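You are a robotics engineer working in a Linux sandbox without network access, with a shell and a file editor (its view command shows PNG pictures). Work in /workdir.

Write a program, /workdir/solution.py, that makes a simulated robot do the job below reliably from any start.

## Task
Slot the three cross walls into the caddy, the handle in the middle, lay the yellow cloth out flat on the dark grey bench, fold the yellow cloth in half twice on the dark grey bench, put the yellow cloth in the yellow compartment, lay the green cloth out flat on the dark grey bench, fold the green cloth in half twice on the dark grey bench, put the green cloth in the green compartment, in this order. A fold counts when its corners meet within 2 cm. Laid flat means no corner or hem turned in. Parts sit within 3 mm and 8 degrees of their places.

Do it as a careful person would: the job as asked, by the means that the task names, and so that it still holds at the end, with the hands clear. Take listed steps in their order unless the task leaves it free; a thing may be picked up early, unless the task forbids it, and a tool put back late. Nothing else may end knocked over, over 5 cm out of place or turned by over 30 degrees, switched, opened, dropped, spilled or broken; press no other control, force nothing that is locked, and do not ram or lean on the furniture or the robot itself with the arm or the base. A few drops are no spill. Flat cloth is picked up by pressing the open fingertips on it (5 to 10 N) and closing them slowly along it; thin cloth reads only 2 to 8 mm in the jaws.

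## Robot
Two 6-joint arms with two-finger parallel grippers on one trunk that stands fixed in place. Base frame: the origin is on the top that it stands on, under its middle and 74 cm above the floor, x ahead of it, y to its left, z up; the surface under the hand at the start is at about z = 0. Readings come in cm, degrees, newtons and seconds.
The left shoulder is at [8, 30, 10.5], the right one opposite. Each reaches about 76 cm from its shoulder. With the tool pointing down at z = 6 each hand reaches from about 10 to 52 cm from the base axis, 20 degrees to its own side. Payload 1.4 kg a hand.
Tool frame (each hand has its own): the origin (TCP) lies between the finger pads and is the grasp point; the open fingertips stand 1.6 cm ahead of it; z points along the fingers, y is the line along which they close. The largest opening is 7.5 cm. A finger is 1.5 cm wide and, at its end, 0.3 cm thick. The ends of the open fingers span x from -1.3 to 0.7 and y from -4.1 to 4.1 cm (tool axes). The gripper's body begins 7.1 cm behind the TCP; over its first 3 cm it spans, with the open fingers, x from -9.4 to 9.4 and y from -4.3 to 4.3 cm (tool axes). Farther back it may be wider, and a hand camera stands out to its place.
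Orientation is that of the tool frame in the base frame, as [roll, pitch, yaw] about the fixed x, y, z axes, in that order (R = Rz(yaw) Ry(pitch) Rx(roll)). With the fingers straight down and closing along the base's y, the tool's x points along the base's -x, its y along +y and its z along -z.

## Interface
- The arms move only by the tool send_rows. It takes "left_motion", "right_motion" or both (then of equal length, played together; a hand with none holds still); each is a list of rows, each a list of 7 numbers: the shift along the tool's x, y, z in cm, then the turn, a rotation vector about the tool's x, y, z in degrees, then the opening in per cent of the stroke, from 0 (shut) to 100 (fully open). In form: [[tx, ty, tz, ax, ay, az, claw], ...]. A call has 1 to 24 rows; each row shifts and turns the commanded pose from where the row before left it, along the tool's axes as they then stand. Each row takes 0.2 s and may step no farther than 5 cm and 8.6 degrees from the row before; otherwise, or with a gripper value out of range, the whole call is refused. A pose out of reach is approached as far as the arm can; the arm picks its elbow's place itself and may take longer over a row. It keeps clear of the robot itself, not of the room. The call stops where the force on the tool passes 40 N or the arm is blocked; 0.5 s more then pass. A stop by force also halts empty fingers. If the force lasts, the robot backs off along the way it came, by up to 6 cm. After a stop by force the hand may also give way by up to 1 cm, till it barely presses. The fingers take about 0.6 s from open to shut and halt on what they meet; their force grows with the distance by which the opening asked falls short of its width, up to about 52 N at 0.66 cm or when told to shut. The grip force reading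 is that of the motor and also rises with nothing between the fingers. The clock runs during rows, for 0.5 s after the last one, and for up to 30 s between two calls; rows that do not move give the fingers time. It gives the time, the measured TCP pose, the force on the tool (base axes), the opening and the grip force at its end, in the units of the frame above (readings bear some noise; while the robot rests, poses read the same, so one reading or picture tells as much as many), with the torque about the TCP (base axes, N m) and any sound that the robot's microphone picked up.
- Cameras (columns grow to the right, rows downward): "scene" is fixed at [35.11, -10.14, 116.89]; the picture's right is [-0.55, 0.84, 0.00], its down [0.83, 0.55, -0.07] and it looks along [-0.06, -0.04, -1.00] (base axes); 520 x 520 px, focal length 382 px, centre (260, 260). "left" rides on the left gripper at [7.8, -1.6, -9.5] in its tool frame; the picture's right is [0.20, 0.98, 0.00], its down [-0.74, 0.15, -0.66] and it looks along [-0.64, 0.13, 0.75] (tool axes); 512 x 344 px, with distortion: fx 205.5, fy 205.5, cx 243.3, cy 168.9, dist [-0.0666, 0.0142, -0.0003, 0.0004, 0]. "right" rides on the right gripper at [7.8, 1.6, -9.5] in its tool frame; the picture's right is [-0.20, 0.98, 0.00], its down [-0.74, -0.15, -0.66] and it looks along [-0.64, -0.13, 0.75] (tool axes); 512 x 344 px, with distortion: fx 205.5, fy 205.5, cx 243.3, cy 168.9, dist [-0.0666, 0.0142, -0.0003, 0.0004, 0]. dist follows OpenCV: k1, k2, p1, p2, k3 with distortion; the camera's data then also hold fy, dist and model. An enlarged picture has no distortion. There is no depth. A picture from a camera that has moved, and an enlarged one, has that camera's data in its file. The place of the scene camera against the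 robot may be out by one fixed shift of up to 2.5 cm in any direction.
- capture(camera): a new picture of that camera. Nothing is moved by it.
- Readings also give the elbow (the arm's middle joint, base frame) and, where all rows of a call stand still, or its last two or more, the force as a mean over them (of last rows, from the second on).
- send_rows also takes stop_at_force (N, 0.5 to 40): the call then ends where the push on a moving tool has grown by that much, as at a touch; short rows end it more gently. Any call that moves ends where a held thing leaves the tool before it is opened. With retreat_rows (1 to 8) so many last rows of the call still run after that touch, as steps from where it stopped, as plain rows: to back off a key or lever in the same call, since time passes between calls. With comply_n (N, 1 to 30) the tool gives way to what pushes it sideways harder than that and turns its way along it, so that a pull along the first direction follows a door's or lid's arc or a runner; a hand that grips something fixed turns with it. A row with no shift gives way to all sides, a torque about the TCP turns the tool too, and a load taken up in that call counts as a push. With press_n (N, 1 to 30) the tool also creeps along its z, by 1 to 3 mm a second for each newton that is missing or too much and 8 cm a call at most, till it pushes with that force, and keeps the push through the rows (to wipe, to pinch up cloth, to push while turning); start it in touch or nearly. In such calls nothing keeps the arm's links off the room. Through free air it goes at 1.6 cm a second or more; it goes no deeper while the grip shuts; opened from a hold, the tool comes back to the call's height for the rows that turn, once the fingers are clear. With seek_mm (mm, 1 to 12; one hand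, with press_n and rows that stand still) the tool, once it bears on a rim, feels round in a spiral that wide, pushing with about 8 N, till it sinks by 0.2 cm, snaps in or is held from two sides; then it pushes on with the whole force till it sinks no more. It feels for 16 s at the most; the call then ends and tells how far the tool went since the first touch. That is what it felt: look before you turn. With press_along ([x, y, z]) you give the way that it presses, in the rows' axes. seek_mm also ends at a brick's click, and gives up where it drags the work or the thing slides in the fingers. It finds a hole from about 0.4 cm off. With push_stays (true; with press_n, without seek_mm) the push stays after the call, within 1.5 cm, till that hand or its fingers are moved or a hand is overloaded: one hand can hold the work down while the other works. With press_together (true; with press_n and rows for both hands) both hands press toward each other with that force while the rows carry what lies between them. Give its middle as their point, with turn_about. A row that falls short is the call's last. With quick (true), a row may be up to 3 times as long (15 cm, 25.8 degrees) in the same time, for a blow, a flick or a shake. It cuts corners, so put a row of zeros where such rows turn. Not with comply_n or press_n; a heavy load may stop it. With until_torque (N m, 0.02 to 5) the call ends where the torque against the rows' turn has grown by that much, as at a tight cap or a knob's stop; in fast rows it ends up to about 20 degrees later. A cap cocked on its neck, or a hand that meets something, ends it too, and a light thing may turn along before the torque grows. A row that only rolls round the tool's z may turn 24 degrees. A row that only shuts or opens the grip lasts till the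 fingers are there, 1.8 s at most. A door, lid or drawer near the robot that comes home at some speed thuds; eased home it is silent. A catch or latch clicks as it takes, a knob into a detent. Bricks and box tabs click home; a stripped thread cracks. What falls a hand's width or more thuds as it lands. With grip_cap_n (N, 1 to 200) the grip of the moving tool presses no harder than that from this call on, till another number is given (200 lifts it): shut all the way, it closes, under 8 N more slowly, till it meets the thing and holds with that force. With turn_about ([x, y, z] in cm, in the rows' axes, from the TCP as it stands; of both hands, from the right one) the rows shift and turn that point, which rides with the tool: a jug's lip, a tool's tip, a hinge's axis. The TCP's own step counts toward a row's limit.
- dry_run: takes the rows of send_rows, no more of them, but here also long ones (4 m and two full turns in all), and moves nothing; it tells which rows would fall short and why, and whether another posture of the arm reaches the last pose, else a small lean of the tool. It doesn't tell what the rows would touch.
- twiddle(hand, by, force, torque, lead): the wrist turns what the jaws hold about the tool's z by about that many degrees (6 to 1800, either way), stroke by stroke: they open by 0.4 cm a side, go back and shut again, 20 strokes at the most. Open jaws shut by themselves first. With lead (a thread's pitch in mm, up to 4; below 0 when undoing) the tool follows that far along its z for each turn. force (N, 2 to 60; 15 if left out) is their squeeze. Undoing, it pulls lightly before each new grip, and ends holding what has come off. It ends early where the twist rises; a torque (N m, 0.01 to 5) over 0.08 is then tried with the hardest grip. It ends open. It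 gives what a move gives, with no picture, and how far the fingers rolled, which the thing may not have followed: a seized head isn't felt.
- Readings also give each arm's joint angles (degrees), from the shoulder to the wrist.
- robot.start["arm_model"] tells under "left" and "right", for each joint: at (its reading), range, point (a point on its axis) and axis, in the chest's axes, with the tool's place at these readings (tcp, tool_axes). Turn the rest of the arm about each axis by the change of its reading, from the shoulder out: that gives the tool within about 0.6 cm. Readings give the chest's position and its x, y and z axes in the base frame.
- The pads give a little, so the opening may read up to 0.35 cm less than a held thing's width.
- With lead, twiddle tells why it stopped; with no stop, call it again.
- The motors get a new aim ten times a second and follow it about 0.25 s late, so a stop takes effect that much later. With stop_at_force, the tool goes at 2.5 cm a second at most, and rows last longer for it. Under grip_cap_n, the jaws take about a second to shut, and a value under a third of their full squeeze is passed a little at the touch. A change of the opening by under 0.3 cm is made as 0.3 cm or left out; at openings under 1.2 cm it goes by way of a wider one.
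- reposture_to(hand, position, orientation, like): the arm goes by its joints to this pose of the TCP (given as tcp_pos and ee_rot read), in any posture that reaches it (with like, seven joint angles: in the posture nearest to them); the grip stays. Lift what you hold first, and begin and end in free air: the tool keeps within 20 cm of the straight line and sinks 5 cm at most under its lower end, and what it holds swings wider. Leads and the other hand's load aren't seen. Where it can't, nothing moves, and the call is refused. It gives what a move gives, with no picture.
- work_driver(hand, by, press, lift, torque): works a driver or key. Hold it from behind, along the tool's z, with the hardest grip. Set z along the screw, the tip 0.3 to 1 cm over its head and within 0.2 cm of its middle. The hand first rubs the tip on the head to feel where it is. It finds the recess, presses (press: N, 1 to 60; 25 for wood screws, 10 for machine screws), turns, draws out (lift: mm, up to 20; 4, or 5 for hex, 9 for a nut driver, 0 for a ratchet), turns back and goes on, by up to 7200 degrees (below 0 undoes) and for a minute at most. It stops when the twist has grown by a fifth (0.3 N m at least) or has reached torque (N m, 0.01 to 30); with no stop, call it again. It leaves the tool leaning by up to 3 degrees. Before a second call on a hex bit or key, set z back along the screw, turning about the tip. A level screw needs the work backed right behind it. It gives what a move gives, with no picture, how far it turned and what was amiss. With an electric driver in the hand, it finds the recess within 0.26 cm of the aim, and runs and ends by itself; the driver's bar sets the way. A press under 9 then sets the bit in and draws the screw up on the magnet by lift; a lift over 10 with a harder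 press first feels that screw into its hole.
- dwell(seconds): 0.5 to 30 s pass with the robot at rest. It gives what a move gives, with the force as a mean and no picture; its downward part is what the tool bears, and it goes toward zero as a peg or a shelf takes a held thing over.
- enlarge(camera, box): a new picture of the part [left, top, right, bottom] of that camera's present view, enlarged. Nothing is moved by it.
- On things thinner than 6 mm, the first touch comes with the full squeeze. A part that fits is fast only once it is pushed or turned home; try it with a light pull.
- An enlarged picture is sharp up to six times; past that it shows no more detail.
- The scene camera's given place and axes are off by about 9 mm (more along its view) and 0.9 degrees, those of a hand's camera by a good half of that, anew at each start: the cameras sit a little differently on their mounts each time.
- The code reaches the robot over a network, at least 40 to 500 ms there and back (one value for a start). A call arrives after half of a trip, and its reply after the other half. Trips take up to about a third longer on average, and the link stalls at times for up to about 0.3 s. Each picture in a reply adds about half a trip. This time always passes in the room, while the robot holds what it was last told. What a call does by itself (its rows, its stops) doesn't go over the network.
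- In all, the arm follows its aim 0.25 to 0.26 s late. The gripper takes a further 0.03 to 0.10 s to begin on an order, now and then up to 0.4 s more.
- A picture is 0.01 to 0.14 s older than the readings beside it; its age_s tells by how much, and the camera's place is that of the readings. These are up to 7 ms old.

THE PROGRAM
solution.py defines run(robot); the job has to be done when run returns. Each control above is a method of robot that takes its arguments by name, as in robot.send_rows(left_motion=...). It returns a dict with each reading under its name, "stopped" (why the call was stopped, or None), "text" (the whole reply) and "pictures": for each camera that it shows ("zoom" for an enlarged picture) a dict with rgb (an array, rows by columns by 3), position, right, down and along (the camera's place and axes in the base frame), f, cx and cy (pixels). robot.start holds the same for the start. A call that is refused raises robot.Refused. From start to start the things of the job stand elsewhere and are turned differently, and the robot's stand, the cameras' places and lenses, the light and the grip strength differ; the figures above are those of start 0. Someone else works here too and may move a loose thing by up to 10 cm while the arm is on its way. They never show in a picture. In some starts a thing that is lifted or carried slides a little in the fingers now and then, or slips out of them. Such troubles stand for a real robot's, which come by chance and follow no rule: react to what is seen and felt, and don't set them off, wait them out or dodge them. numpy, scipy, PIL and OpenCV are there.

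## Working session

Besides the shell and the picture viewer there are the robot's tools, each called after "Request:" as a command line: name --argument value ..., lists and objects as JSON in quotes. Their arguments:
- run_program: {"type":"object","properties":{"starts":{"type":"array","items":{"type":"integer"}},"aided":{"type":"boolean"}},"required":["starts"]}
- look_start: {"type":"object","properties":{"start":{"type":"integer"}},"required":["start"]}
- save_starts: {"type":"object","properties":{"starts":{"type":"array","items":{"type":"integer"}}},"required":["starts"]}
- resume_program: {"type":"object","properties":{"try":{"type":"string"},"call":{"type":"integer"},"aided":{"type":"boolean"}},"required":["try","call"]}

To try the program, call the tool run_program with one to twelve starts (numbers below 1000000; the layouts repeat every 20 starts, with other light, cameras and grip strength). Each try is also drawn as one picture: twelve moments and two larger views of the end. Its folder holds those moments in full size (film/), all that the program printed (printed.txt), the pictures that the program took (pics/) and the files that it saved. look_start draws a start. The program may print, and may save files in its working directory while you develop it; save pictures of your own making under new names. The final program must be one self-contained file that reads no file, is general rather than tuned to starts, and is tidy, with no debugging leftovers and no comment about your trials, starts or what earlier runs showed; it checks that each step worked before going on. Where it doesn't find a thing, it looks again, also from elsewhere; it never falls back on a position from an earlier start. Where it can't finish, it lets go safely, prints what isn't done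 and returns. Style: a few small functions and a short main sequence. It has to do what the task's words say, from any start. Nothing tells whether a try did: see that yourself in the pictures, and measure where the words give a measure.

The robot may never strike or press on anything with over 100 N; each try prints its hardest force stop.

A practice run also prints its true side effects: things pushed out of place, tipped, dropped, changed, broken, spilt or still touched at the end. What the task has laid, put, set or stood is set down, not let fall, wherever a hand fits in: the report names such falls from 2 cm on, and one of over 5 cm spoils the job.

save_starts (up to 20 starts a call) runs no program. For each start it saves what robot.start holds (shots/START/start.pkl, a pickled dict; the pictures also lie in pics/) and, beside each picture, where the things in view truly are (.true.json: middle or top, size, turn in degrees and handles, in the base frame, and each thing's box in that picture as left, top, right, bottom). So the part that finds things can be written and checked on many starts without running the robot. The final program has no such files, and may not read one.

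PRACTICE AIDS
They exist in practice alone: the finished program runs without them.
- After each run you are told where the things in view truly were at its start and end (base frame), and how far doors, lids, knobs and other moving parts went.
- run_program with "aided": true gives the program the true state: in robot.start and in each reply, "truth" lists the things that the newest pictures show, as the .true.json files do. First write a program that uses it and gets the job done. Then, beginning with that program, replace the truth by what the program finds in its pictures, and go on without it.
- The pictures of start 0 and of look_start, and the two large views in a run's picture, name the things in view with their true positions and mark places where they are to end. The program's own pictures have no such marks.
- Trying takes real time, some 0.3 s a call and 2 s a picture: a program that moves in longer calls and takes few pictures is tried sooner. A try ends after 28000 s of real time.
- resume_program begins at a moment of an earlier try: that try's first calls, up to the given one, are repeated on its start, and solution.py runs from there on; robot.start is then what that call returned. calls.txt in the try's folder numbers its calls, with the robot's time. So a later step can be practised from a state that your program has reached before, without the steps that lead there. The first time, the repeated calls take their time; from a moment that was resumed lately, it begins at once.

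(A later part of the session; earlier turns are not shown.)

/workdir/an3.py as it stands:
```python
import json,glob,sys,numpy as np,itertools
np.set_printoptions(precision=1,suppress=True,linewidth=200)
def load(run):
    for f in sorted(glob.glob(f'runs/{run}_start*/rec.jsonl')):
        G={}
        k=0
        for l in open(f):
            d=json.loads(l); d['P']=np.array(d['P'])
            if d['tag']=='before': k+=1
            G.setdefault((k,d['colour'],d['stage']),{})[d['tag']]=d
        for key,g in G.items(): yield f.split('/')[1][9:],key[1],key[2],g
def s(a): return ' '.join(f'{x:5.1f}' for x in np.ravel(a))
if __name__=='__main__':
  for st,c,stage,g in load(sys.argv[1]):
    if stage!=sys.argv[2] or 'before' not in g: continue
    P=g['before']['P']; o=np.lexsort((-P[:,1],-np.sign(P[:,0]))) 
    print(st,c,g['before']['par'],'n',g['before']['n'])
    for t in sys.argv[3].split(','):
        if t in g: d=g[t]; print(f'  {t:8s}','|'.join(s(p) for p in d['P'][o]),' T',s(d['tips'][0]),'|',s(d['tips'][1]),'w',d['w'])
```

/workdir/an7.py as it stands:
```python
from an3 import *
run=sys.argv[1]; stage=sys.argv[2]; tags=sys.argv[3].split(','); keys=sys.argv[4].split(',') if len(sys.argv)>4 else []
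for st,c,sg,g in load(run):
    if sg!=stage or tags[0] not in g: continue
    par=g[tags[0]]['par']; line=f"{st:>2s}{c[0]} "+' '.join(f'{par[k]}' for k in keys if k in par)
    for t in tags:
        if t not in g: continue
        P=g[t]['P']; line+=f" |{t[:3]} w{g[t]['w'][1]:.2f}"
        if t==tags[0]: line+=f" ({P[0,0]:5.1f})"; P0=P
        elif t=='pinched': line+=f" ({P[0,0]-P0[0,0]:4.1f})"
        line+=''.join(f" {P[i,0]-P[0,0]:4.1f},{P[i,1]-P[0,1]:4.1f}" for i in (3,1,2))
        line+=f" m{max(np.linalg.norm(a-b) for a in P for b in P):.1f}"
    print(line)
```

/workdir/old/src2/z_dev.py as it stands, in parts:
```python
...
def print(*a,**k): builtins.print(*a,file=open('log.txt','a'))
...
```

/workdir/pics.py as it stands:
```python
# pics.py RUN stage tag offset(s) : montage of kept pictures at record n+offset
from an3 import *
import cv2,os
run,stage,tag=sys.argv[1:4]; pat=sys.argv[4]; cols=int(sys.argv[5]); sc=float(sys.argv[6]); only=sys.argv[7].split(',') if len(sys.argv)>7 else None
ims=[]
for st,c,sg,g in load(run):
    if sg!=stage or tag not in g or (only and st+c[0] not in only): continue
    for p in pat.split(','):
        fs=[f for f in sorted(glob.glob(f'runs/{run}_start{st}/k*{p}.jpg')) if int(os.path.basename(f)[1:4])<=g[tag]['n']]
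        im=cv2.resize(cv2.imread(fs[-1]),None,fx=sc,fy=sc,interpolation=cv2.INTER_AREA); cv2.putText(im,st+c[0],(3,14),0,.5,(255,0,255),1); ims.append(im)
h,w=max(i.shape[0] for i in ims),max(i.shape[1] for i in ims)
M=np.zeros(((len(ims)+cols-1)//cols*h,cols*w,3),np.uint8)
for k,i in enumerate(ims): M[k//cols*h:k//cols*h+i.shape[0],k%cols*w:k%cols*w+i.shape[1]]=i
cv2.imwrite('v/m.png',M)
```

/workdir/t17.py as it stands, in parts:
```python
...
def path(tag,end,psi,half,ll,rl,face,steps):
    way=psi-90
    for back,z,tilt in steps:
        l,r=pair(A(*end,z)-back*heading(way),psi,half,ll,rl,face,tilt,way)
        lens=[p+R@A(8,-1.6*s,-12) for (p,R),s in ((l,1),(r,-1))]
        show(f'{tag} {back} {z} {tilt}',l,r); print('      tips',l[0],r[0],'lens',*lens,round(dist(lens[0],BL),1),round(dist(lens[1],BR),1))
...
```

View /workdir/v/m1.png

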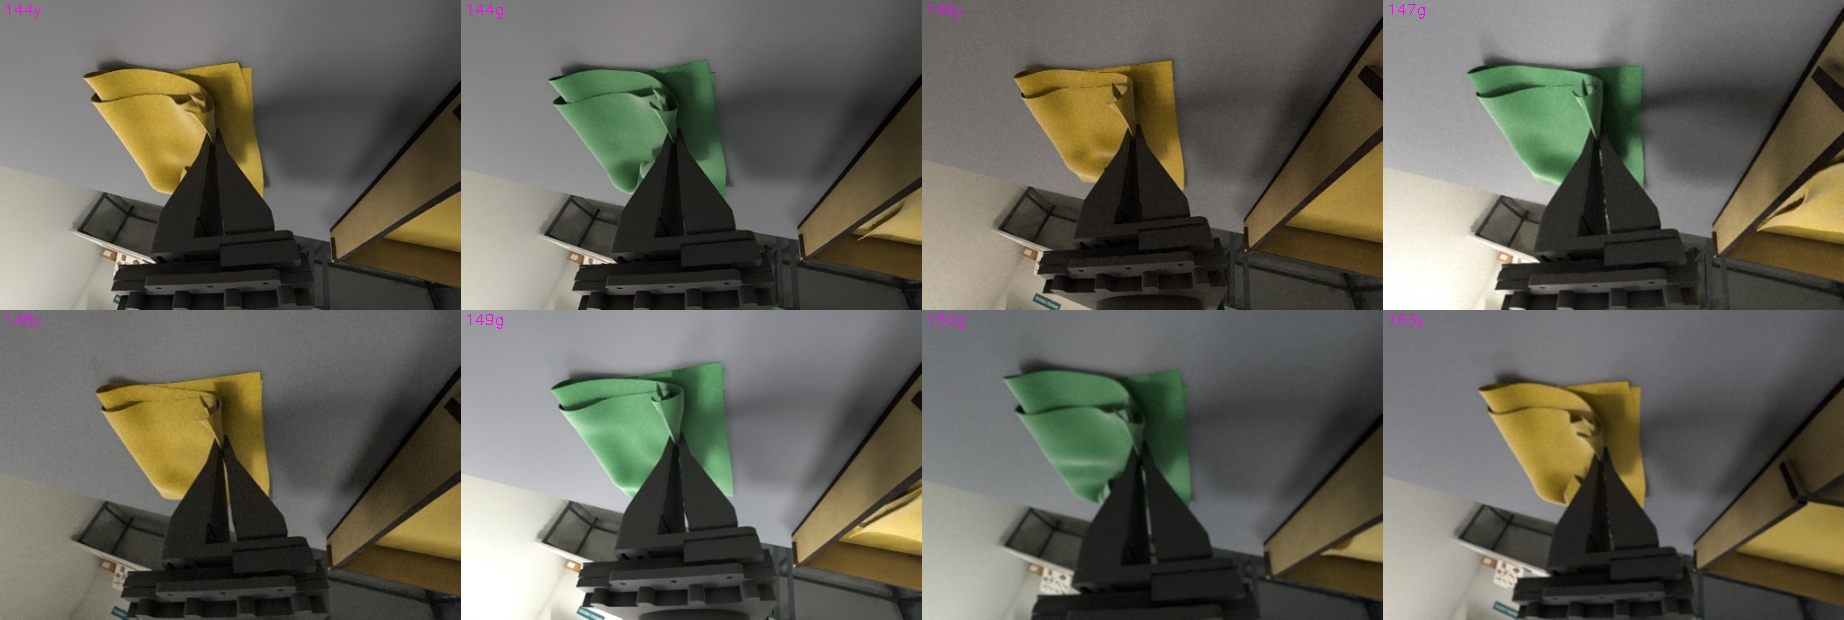

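View /workdir/v/m3.png

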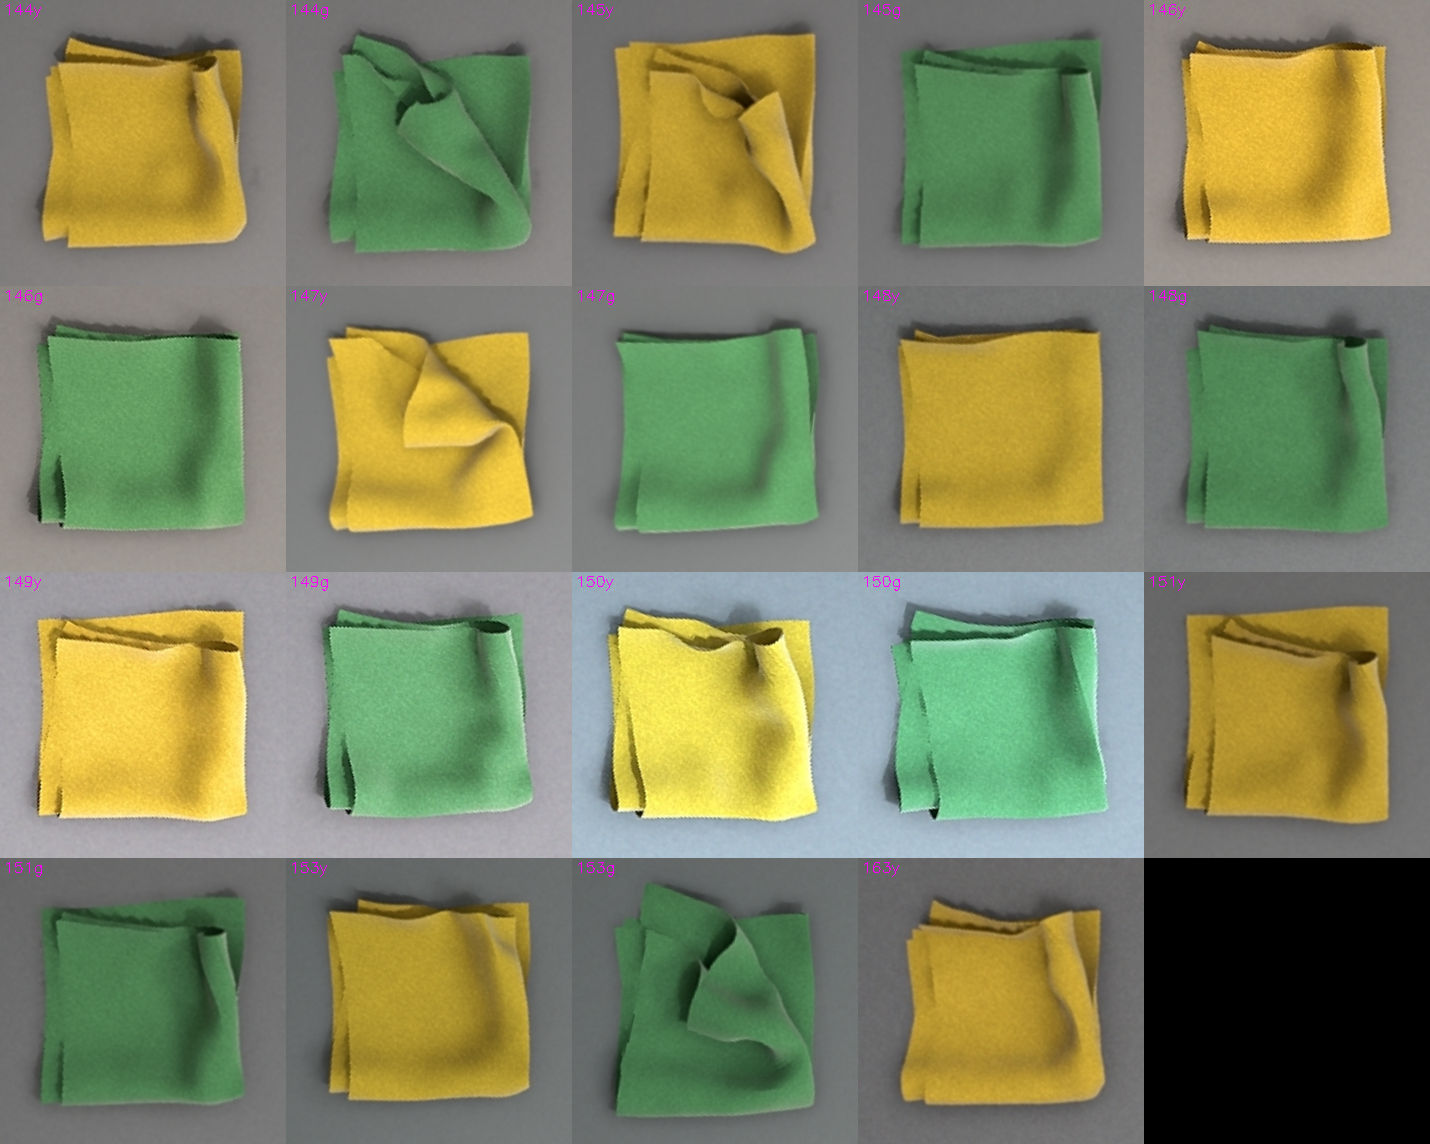

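```bash
cd /workdir; grep -l ridge_twice runs/07*_start*/solution.py | sed 's/_start.*//' | uniq; R=$(grep -l ridge_twice runs/07*_start*/solution.py | head -1 | sed 's/_start.*//; s/runs\///'); python3 an7.py $R twice before,pinched,hung,done opening,inset,force; python3 pics.py $R twice hung hur 4 0.9; cat > pk.py <<'E'
from an3 import *
import cv2,os
run=sys.argv[1]; ims=[]
for st,c,sg,g in load(run):
    if sg!='twice' or 'done' not in g: continue
    fs=[f for f in sorted(glob.glob(f'runs/{run}_start{st}/p*.png')) if int(os.path.basename(f)[1:4])<=g['done']['n']]
    if not fs: continue
    im=cv2.imread(fs[-1]); cv2.putText(im,st+c[0]+' '+' '.join(str(g['done']['par'].get(k,'')) for k in sys.argv[2:]),(3,14),0,.5,(255,0,255),1); ims.append(cv2.resize(im,None,fx=.8,fy=.8,interpolation=cv2.INTER_AREA))
cols=6;h,w=ims[0].shape[:2]
M=np.zeros(((len(ims)+cols-1)//cols*h,cols*w,3),np.uint8)
for k,i in enumerate(ims): M[k//cols*h:k//cols*h+h,k%cols*w:k%cols*w+w]=i
cv2.imwrite('v/m3.png',M)
E
python3 pk.py 079
```

```text
runs/075
120y 6.6 4.5 7 |bef w6.57 (-14.6)  0.4, 1.0 28.2, 0.4 28.2, 0.7 m28.2 |pin w0.99 ( 3.3) -0.3, 1.2 21.7, 1.0 22.7, 1.5 m23.0 |hun w0.26  1.1, 2.3  3.5, 6.2  5.2, 4.7 m8.0 |don w2.96 -1.3, 2.4 -1.7, 6.8 -1.0, 4.1 m7.0
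121y 6.6 7 7 |bef w6.50 (-14.3)  0.2, 1.0 28.2, 0.8 28.1, 1.0 m28.2 |pin w0.32 ( 2.6) -0.1, 1.0 23.0, 2.6 24.4, 1.9 m24.5 |hun w0.32  0.1, 2.0  1.5, 5.2  2.4, 4.4 m6.3 |don w3.01 -1.2, 2.0  1.8, 5.0  1.8, 4.3 m5.3
122y 5 9.5 7 |bef w4.98 (-14.5)  0.6, 0.8 28.2, 0.3 28.3, 0.7 m28.3 |pin w0.17 ( 0.3)  0.2, 0.2 27.1, 0.6 27.9, 1.1 m27.9 |hun w0.17 -2.9, 5.2  4.2,-0.6  6.5, 8.1 m10.4 |don w3.02 -3.0, 8.4  0.9, 0.0  3.3,13.2 m13.7
123y 6.6 4.5 12 |bef w6.47 (-14.8)  0.6, 0.2 28.1,-0.8 28.6,-0.5 m28.6 |pin w0.24 ( 3.4) -0.1, 0.6 21.2, 0.0 23.5, 0.8 m23.6 |hun w0.24  0.7, 2.1  2.2, 6.1  3.8, 3.5 m7.3 |don w2.97 -1.0, 1.8 -1.5, 6.0 -0.8, 3.3 m6.2
124y 6.6 7 12 |bef w6.55 (-14.5)  0.3, 0.9 28.2, 0.2 28.1, 0.3 m28.2 |pin w0.40 ( 1.4)  0.4, 0.9 24.5,-0.5 25.6,-1.0 m25.6 |hun w0.22  1.1, 2.8  3.1, 4.1  3.8, 4.2 m6.3 |don w2.99 -0.3, 2.9 -0.4, 4.0 -2.8, 4.5 m5.3
125y 6.6 7 7 |bef w6.53 (-14.6)  0.4, 0.8 28.2, 1.5 28.2, 1.7 m28.2 |pin w0.31 ( 2.6)  0.1, 0.8 23.1, 3.5 25.1, 2.9 m25.2 |hun w0.30 -0.1, 1.1  1.3, 5.2  2.0, 3.2 m5.5 |don w3.00  1.1, 3.2  2.2, 5.8  3.1, 4.0 m6.2
126y 5 9.5 12 |bef w4.99 (-14.3)  0.6, 0.7 28.2, 0.7 28.2, 1.1 m28.2 |pin w0.18 ( 0.3)  0.2, 0.2 27.3, 0.8 27.8, 1.0 m27.8 |hun w0.18 -3.2, 5.2  3.7,-0.6  5.8, 6.2 m9.1 |don w2.99 -3.3, 9.5  0.5, 1.4  5.1, 8.3 m10.0
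127y 5 7 12 |bef w5.05 (-14.5)  0.2, 1.0 28.2, 0.3 28.1, 0.6 m28.2 |pin w0.34 ( 4.0) -1.1, 1.6 21.1, 0.5 20.9, 0.8 m22.2 |hun w0.34  1.9, 4.2  3.8,-0.1  3.2, 1.7 m5.3 |don w2.96 -2.5, 4.8  0.0, 1.0 -1.8, 3.0 m5.4
128y 6.6 9.5 7 |bef w6.49 (-14.4)  0.5, 0.6 28.2, 0.3 28.5, 0.7 m28.5 |pin w0.26 ( 1.6) -0.1, 0.6 24.8, 0.3 26.2, 0.7 m26.3 |hun w0.26  3.3,-1.3  7.1,-3.4  9.8,-0.6 m10.1 |don w2.99 -1.2, 2.0  2.0,-0.5 -3.4, 3.2 m6.5
129y 5 9.5 12 |bef w4.96 (-14.4)  0.4, 0.7 28.2, 0.3 28.3, 0.8 m28.3 |pin w0.42 ( 0.5) -0.1, 0.2 26.4, 0.3 27.6, 0.8 m27.7 |hun w0.19 -1.2,-0.2  4.9,-5.4  7.8, 1.0 m9.1 |don w2.98 -2.9, 4.6  1.6,-8.0  3.8,-1.1 m13.4
130y 5 4.5 7 |bef w4.99 (-14.3)  0.6, 0.6 28.2, 0.7 28.4, 1.1 m28.4 |pin w0.17 ( 3.2) -2.2, 2.4 22.5, 1.8 24.1, 2.5 m26.3 |hun w0.19 -10.6, 3.0  1.0, 0.1 15.8, 5.6 m26.5 |don w2.95 -9.5,11.8  0.1, 1.0 12.5, 5.9 m22.9
131y 6.6 4.5 7 |bef w6.59 (-14.5)  0.6, 0.7 28.2, 0.0 28.3, 0.4 m28.3 |pin w0.26 ( 3.6) -0.5, 1.2 21.6, 0.5 22.9, 1.3 m23.4 |hun w0.26  0.4, 1.8  2.1, 4.3  2.6, 3.3 m6.0 |don w3.00 -0.5, 1.9  0.2, 6.5 -3.8, 3.5 m6.5
```

View /workdir/v/m.png

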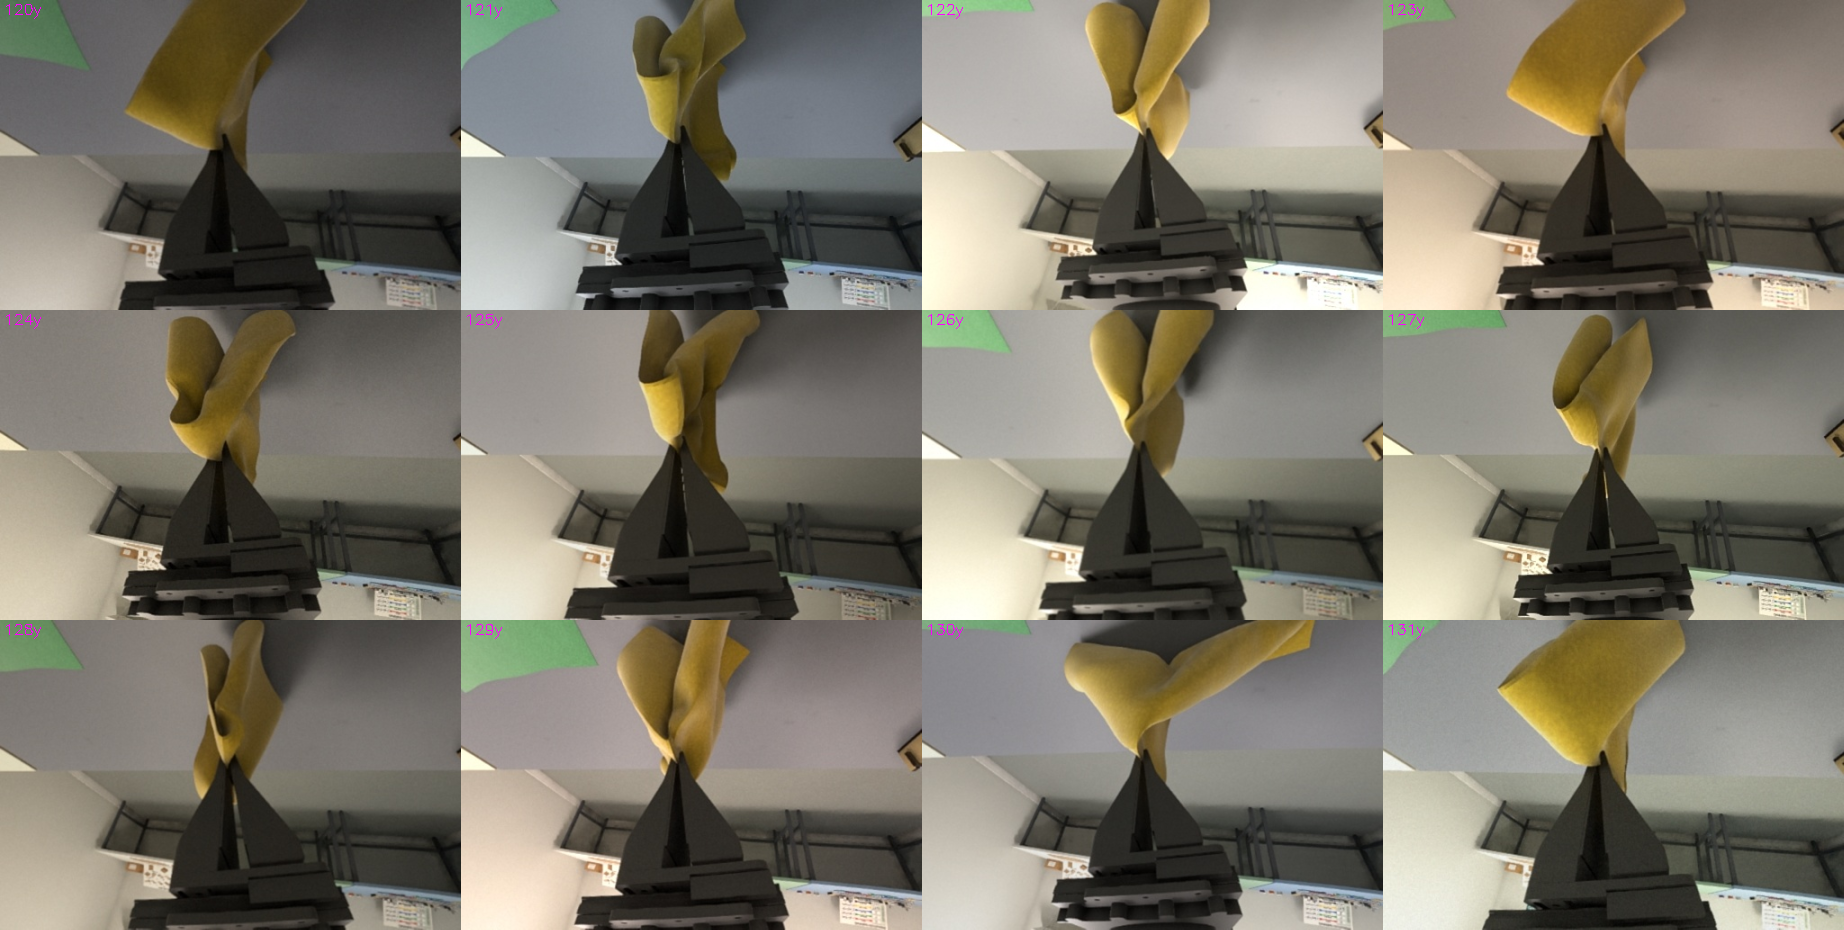

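View /workdir/v/m3.png

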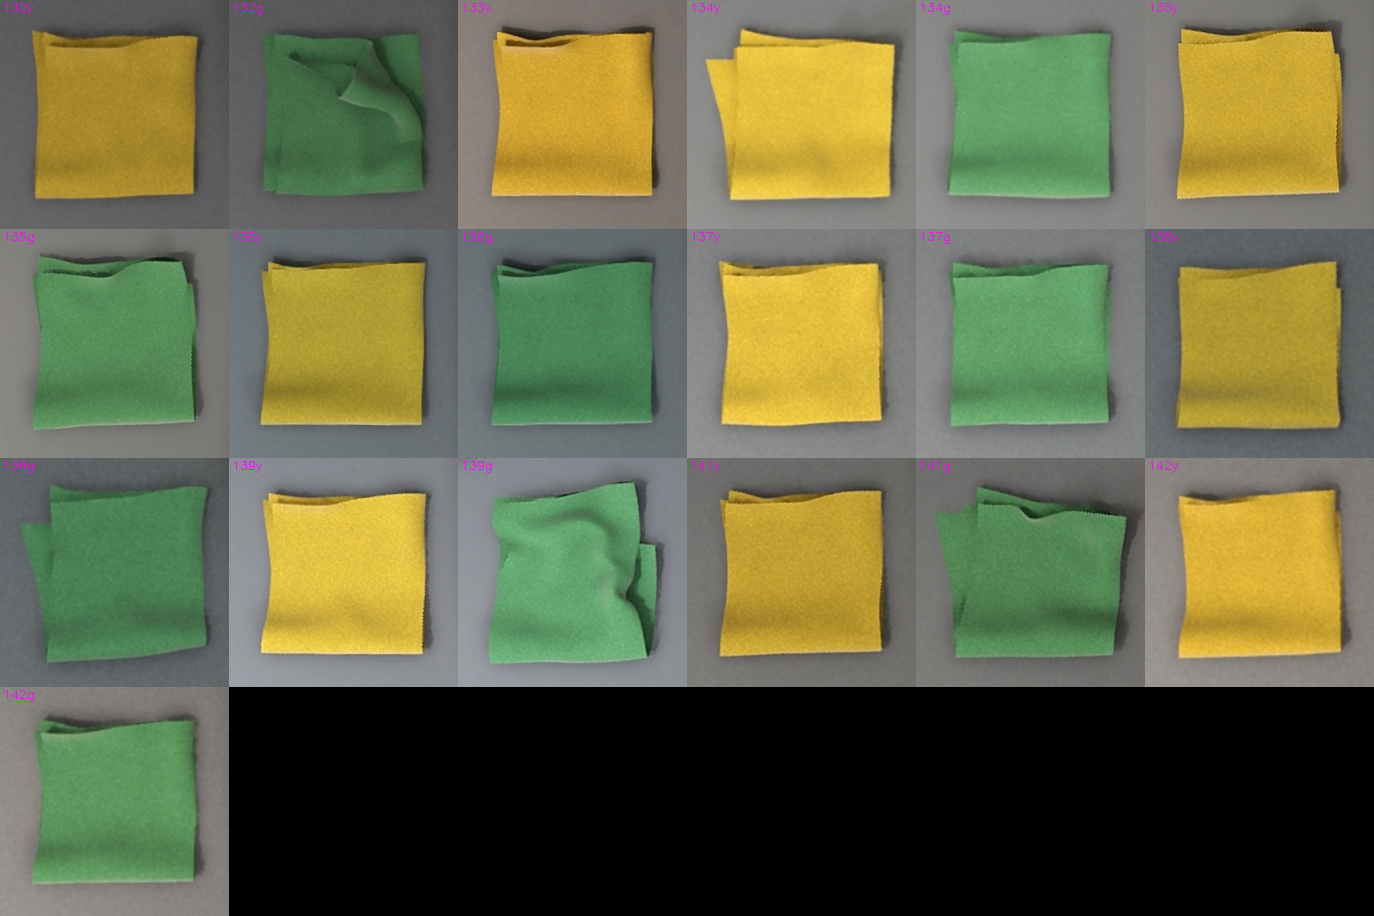

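```bash
cd /workdir; sed -n '/^def fold_once/,/^def blade/p' old/src15/h_cloth.py; python3 pics.py 079 twice down dor 4 0.9 133y,134g,136y,137g,139y,142g,132g,135y; cp v/m.png v/m1.png;  python3 pics.py 079 twice pinched pir 4 0.9 133y,134g,136y,132g; cp v/m.png v/a.png; python3 pics.py 080 twice pinched pir 4 0.9 144y,146y,147g,153g; python3 - <<'E'
import cv2,numpy as np
cv2.imwrite('v/m2.png',np.vstack([cv2.imread('v/a.png'),cv2.imread('v/m.png')]))
E
```

```text
def fold_once(cell, colour, patch):
    """Pinch up the cloth's middle line at both ends, lift it till the halves hang together, and lay them down."""
    arms, way, opening = cell.arms, -patch.axes[:, 0], 5.
    inward = {arm: -arm.side * patch.axes[:, 1] for arm in arms}
    sides = dict(zip(arms, (patch.corners[[0, 1]], patch.corners[[3, 2]])))
    spots = {arm: (sides[arm].mean(0), tool(patch.angle - 90, lean)) for arm, lean in zip(arms, (20, 8))}

    def ends(arm, corners):
        view = look(arm)
        return [sight_hem(cell, view, colour, corner, end * way, inward[arm], .3) for corner, end in zip(corners, (-1, 1))]

    drive({arm: arm.route(*raised(spot, 9), 10, opening) for arm, spot in spots.items()})
    for arm in arms:
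        spots[arm] = np.mean(ends(arm, sides[arm]), 0) + 1.7 * inward[arm] + .1 * UP, spots[arm][1]
    DEV['F'] = (patch.origin, patch.angle); tr('before')  # dev
    held = {arm: (tip - .3 * inward[arm], axes) for arm, (tip, axes) in pinch(spots, 0 * way, opening).items()}
    tr('pinched', arms)  # dev
    hang = (SIDE - opening) / 2
    haul(along(held, way, (0, 4, 0), (0, 8, 4), (-3, hang + 1.5, 10), (-4, hang + 3, 12)), step=1.4)
    tr('hung', arms[:1])  # dev
    haul(along(held, way, (-2, hang + .8, 12), (2.5, hang - .8, 16), (6.5, hang - 3, 20), (11.5, 3, 20), (13.5, .8, 20)), step=1.2)
    tr('down')  # dev
    drive(along(held, way, (13.5 + PAR['shift'], PAR['z'], 20, PAR['open'])), grip=.8)
    drive(along({arm: (tip - inward[arm], axes) for arm, (tip, axes) in held.items()}, way, (13.2 + PAR['shift'], 7, 10), (6, 10, 5)), step=2)
    strip = see_cloth(cell, colour, patch.origin + 7 * way)
    tr('done')  # dev
    return strip


def fold_twice(cell, colour, patch):
    """Turn the strip, take its far end near the two corners, carry it over and lay it on the near end."""
    arm, depth, inset = cell.right, 4.3, 4.
    place = at([arm.base[0] + 26.5, cell.caddy.origin[1] - 21.5])
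    for attempt in itertools.count():
        patch = bring(cell, colour, patch, place, -90)
        DEV['F'] = (patch.origin, patch.angle + 90)  # dev
        try:
            start, axes = take_hems(cell, colour, {arm: (patch.corners[0], tool(patch.angle + 180, 5))}, -patch.axes[:, 1],
                                    inset, depth, force=11, least=.28, stack=.15)[arm]
            break
        except Lost:
            note('RETRY twice')  # dev
            if attempt == 3:
                raise
            patch = see_cloth(cell, colour, place, -90)
    way, inward = -patch.axes[:, 1], -patch.axes[:, 0]
    hem = patch.corners[3] + inset * inward
    run = dist(start, hem) - depth - .6
    rise = [(run * (1 - np.cos(np.pi * part)) / 2, .42 * run * np.sin(np.pi * part), 18 * part) for part in (.14, .28, .4, .5)]
    haul(along({arm: (start, axes)}, way, *rise), step=1.4)
    for doubt, steps in ((6, ((-depth - 6.5, 6.5, 18), (-depth - 4, 4, 18))), (2.5, ())):
        with contextlib.suppress(Lost):
            hem = sight_hem(cell, look(arm), colour, hem - inset * inward, way, inward, inset, doubt)
        if steps:
            haul(along({arm: (hem, axes)}, way, *steps), step=1.2)
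    lay_hems({arm: (hem + .45 * inward, axes)}, way, depth - 1.7)
    corner = {arm: (hem + (1.5 - inset) * inward, axes)}
    drive(along(corner, way, (-7, 4.5, 0), (-7, 1.5, 0)), step=1.5)
    iron(corner, way)
    arm.move((hem - 10 * way - 3 * inward + 11 * UP,), step=2.5)
    packet = see_cloth(cell, colour, patch.origin + 7 * way)
    tr('done')  # dev
    return packet


def blade(yaw, lean):
```

View /workdir/v/m1.png

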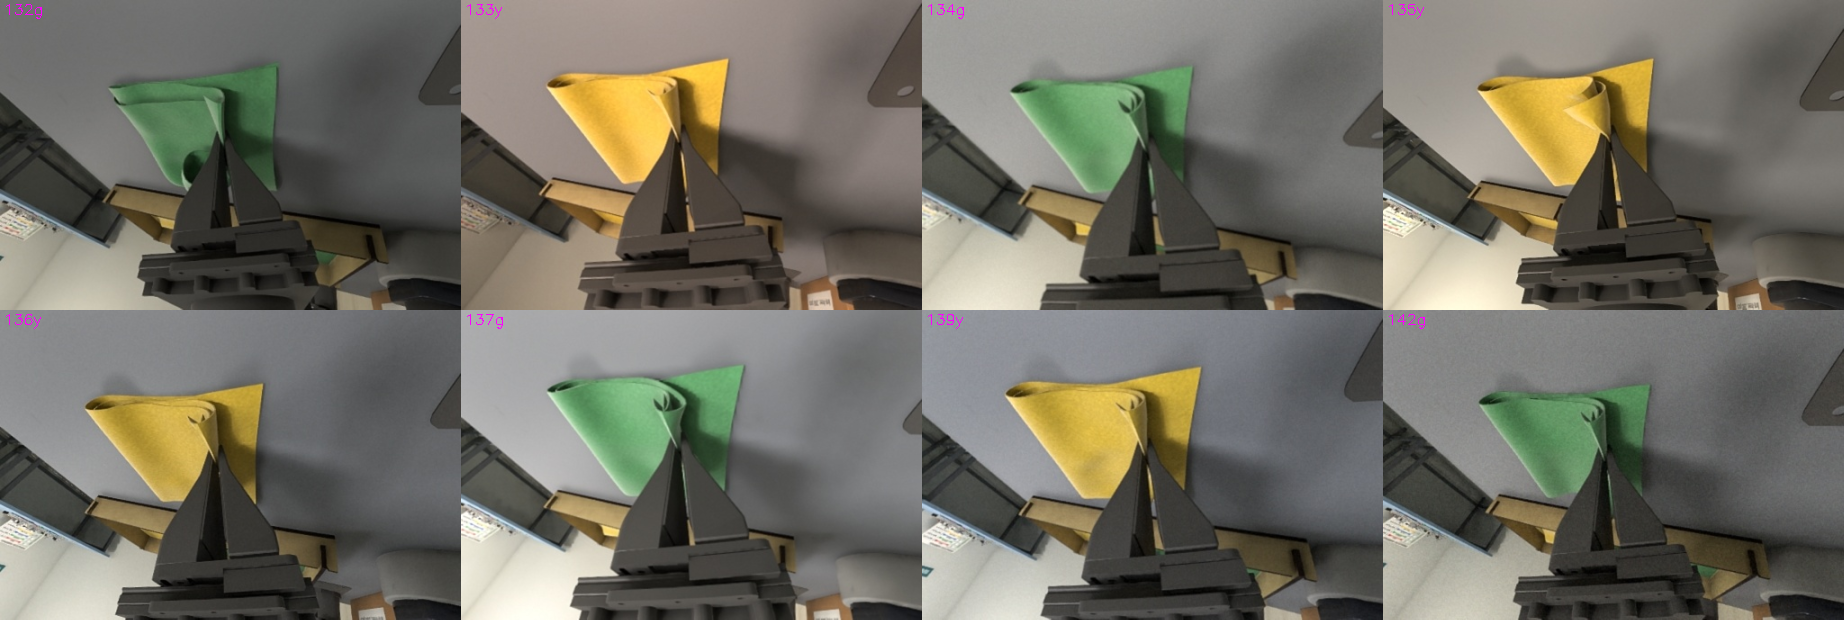

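View /workdir/v/m2.png

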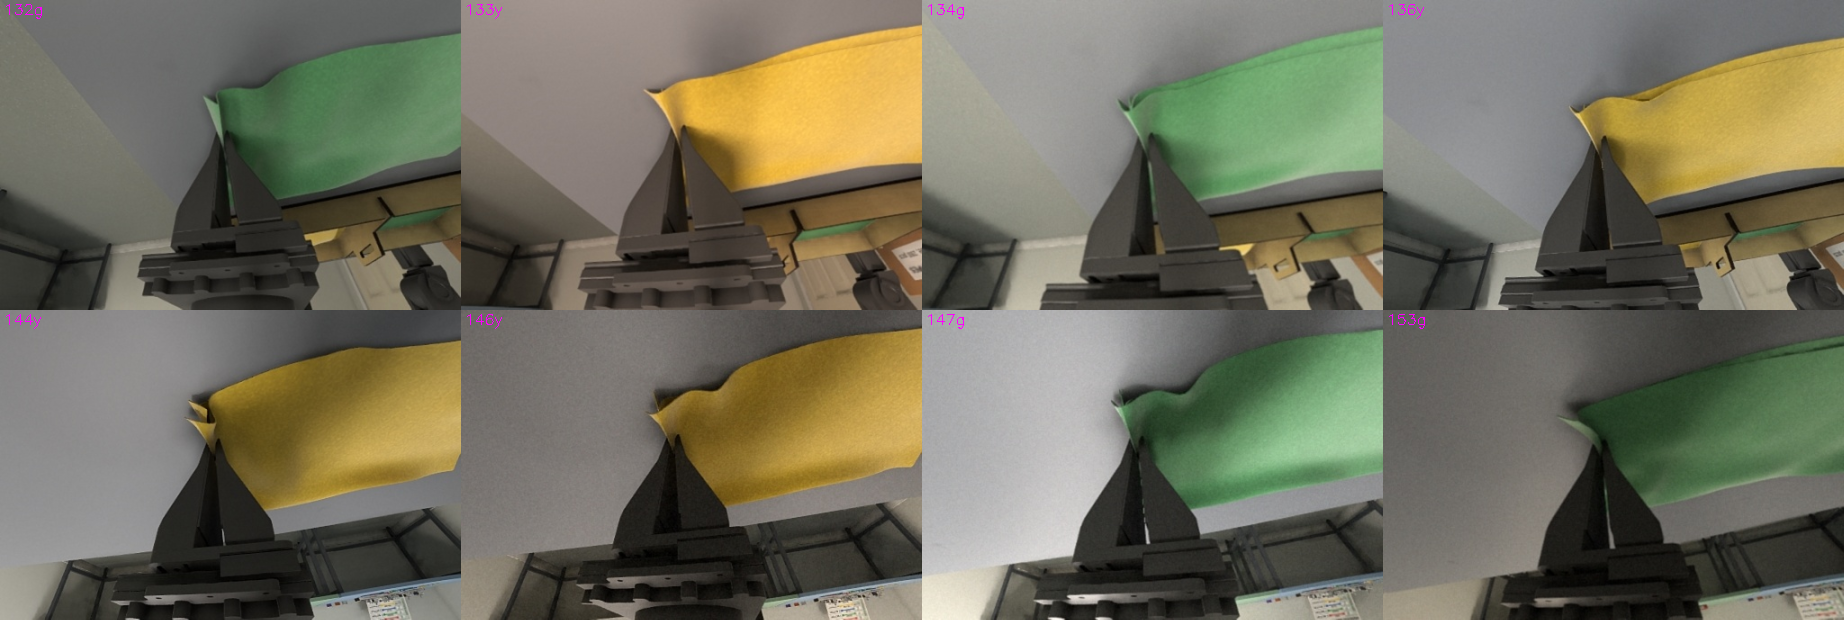

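```bash
cd /workdir; python3 - <<'E'
from an3 import *
import cv2,os,re
ims=[]
for run,only in (('079','132g,133y,134g,136y,137g,139y'),('080','144y,144g,146y,147y,153y,153g')):
  for st,c,sg,g in load(run):
    if sg!='once' or 'done' not in g: continue
    print(run,st,c,'top',g['done']['top'], s(g['done']['P']))
    if st+c[0] not in only: continue
    fs=[f for f in sorted(glob.glob(f'runs/{run}_start{st}/k*c.jpg')) if int(os.path.basename(f)[1:4])<=g['done']['n']]
    im=cv2.imread(fs[-1])[40:-40,90:-90]; im=cv2.resize(im,None,fx=1.4,fy=1.4); cv2.putText(im,st+c[0],(3,14),0,.5,(255,0,255),1); ims.append(im)
cv2.imwrite('v/m.png',np.vstack([np.hstack(ims[:6]),np.hstack(ims[6:])]))
E
```

```text
079 132 yellow top 1.7  -1.7 -15.1   0.2  -0.9  13.1   0.2  -1.8  13.6   0.1  -1.9 -14.3   0.1
079 132 green top 1.8  -2.6 -14.5   0.1  -2.8 -14.3   0.2  -1.4  13.6   0.1  -2.2  13.6   0.1
079 133 yellow top 1.6  -1.0 -15.1   0.1  -0.7  13.1   0.2  -1.4  13.2   0.1  -2.0 -14.5   0.1
079 134 yellow top 1.3  -1.0 -15.2   0.2  -0.5  13.1   0.2  -0.4  12.9   0.1  -1.9 -14.9   0.1
079 134 green top 1.4  -1.5 -14.9   0.2  -0.7  13.2   0.1  -1.1  13.3   0.1  -2.3 -14.4   0.1
079 135 yellow top 1.4  -1.0 -15.6   0.2  -0.1  12.6   0.2  -0.1  12.4   0.1  -2.1 -15.3   0.1
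079 135 green top 1.5   0.5 -14.5   0.1   0.8  13.7   0.2   0.7  13.6   0.1  -0.5 -14.4   0.1
079 136 yellow top 1.6  -0.9 -14.7   0.1  -0.6  13.5   0.2  -1.3  13.6   0.1  -1.4 -13.9   0.1
079 136 green top 1.4  -0.7 -14.8   0.2   0.1  13.4   0.2  -0.3  13.3   0.1  -1.5 -14.5   0.1
079 137 yellow top 1.5  -1.4 -15.1   0.1  -0.8  13.0   0.2  -0.9  12.9   0.1  -2.3 -14.7   0.1
079 137 green top 1.4  -0.8 -14.8   0.2  -0.7  13.4   0.1  -1.0  13.5   0.1  -1.4 -14.3   0.1
079 138 yellow top 1.5  -1.1 -14.4   0.2  -0.7  13.7   0.2  -0.7  13.5   0.1  -2.1 -14.3   0.1
079 138 green top 1.3  -1.0 -14.6   0.2  -0.5  13.6   0.2  -0.9  13.6   0.1  -1.8 -14.1   0.1
079 139 yellow top 1.5  -0.8 -14.9   0.1  -0.9  13.3   0.2  -1.3  13.4   0.1  -1.7 -14.3   0.1
079 139 green top 1.4  -1.0 -14.9   0.2  -0.9  13.2   0.1  -1.2  13.3   0.1  -1.7 -14.3   0.1
079 141 yellow top 1.4  -1.2 -14.7   0.2  -0.8  13.5   0.2  -0.9  13.5   0.1  -2.2 -14.5   0.1
079 141 green top 1.5  -1.5 -15.0   0.2  -0.6  13.2   0.2  -1.0  13.0   0.1  -2.5 -14.7   0.1
079 142 yellow top 1.6  -1.4 -15.2   0.1  -0.6  13.0   0.2  -1.3  13.3   0.1  -2.2 -14.4   0.1
079 142 green top 1.5  -1.7 -15.8   0.2  -0.6  12.4   0.2  -1.0  12.4   0.1  -2.4 -15.2   0.1
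080 144 yellow top 1.8   6.2  15.0   0.1   6.7 -13.2   0.1   7.0 -13.1   0.1   5.7  14.8   0.4
080 144 green top 1.8   5.6  15.0   0.1   6.2 -13.2   0.1   6.7 -13.0   0.1   4.8  14.9   0.2
080 145 yellow top 1.9   6.5  14.7   0.1   6.5 -13.5   0.1   7.3 -13.2   0.2   6.0  14.6   0.4
080 145 green top 1.8   5.7  15.2   0.1   6.3 -12.9   0.1   6.8 -12.6   0.1   5.2  15.0   0.2
080 146 yellow top 1.8   5.9  15.1   0.1   6.5 -13.1   0.1   6.8 -13.3   0.2   5.4  14.7   0.4
080 146 green top 1.8   6.2  14.8   0.1   7.4 -13.3   0.1   7.8 -13.3   0.1   5.5  14.6   0.2
080 147 yellow top 1.8   5.7  15.3   0.1   6.7 -13.0   0.1   7.0 -12.8   0.1   4.8  15.0   0.4
080 147 green top 1.8   6.6  14.7   0.1   6.2 -13.6   0.1   6.7 -13.4   0.1   6.4  14.4   0.2
080 148 yellow top 1.8   6.4  14.8   0.1   7.7 -13.3   0.1   8.3 -13.1   0.1   5.5  14.7   0.4
080 148 green top 1.8   6.3  15.1   0.1   8.6 -12.9   0.1   9.1 -12.7   0.1   5.3  15.1   0.2
080 149 yellow top 1.8   6.3  15.0   0.1   6.4 -13.2   0.1   6.9 -13.1   0.1   5.8  14.7   0.4
080 149 green top 1.8   5.9  15.1   0.1   6.8 -13.2   0.1   7.2 -13.0   0.1   5.4  14.7   0.2
080 150 yellow top 1.8   6.2  15.0   0.1   6.4 -13.2   0.1   7.0 -13.1   0.1   5.6  14.8   0.4
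080 150 green top 1.8   5.1  14.8   0.1   5.1 -13.3   0.1   5.7 -13.2   0.1   4.7  14.7   0.2
080 151 yellow top 1.8   5.9  15.2   0.1   6.4 -13.0   0.1   6.8 -13.1   0.2   5.4  14.7   0.4
080 151 green top 1.7   5.8  14.6   0.1   5.7 -13.6   0.1   6.2 -13.5   0.1   5.4  14.3   0.2
080 153 yellow top 2.4   5.4  15.5   0.1   6.1 -12.7   0.1   6.6 -12.4   0.1   3.1  15.3   0.4
080 153 green top 1.5   6.6  14.9   0.3   6.2  14.2   0.1   6.3 -13.8   0.1   7.0 -13.2   0.2
080 163 yellow top 1.8   6.2  15.0   0.1   8.3 -13.1   0.1   8.4 -13.2   0.2   5.4  14.5   0.4
```

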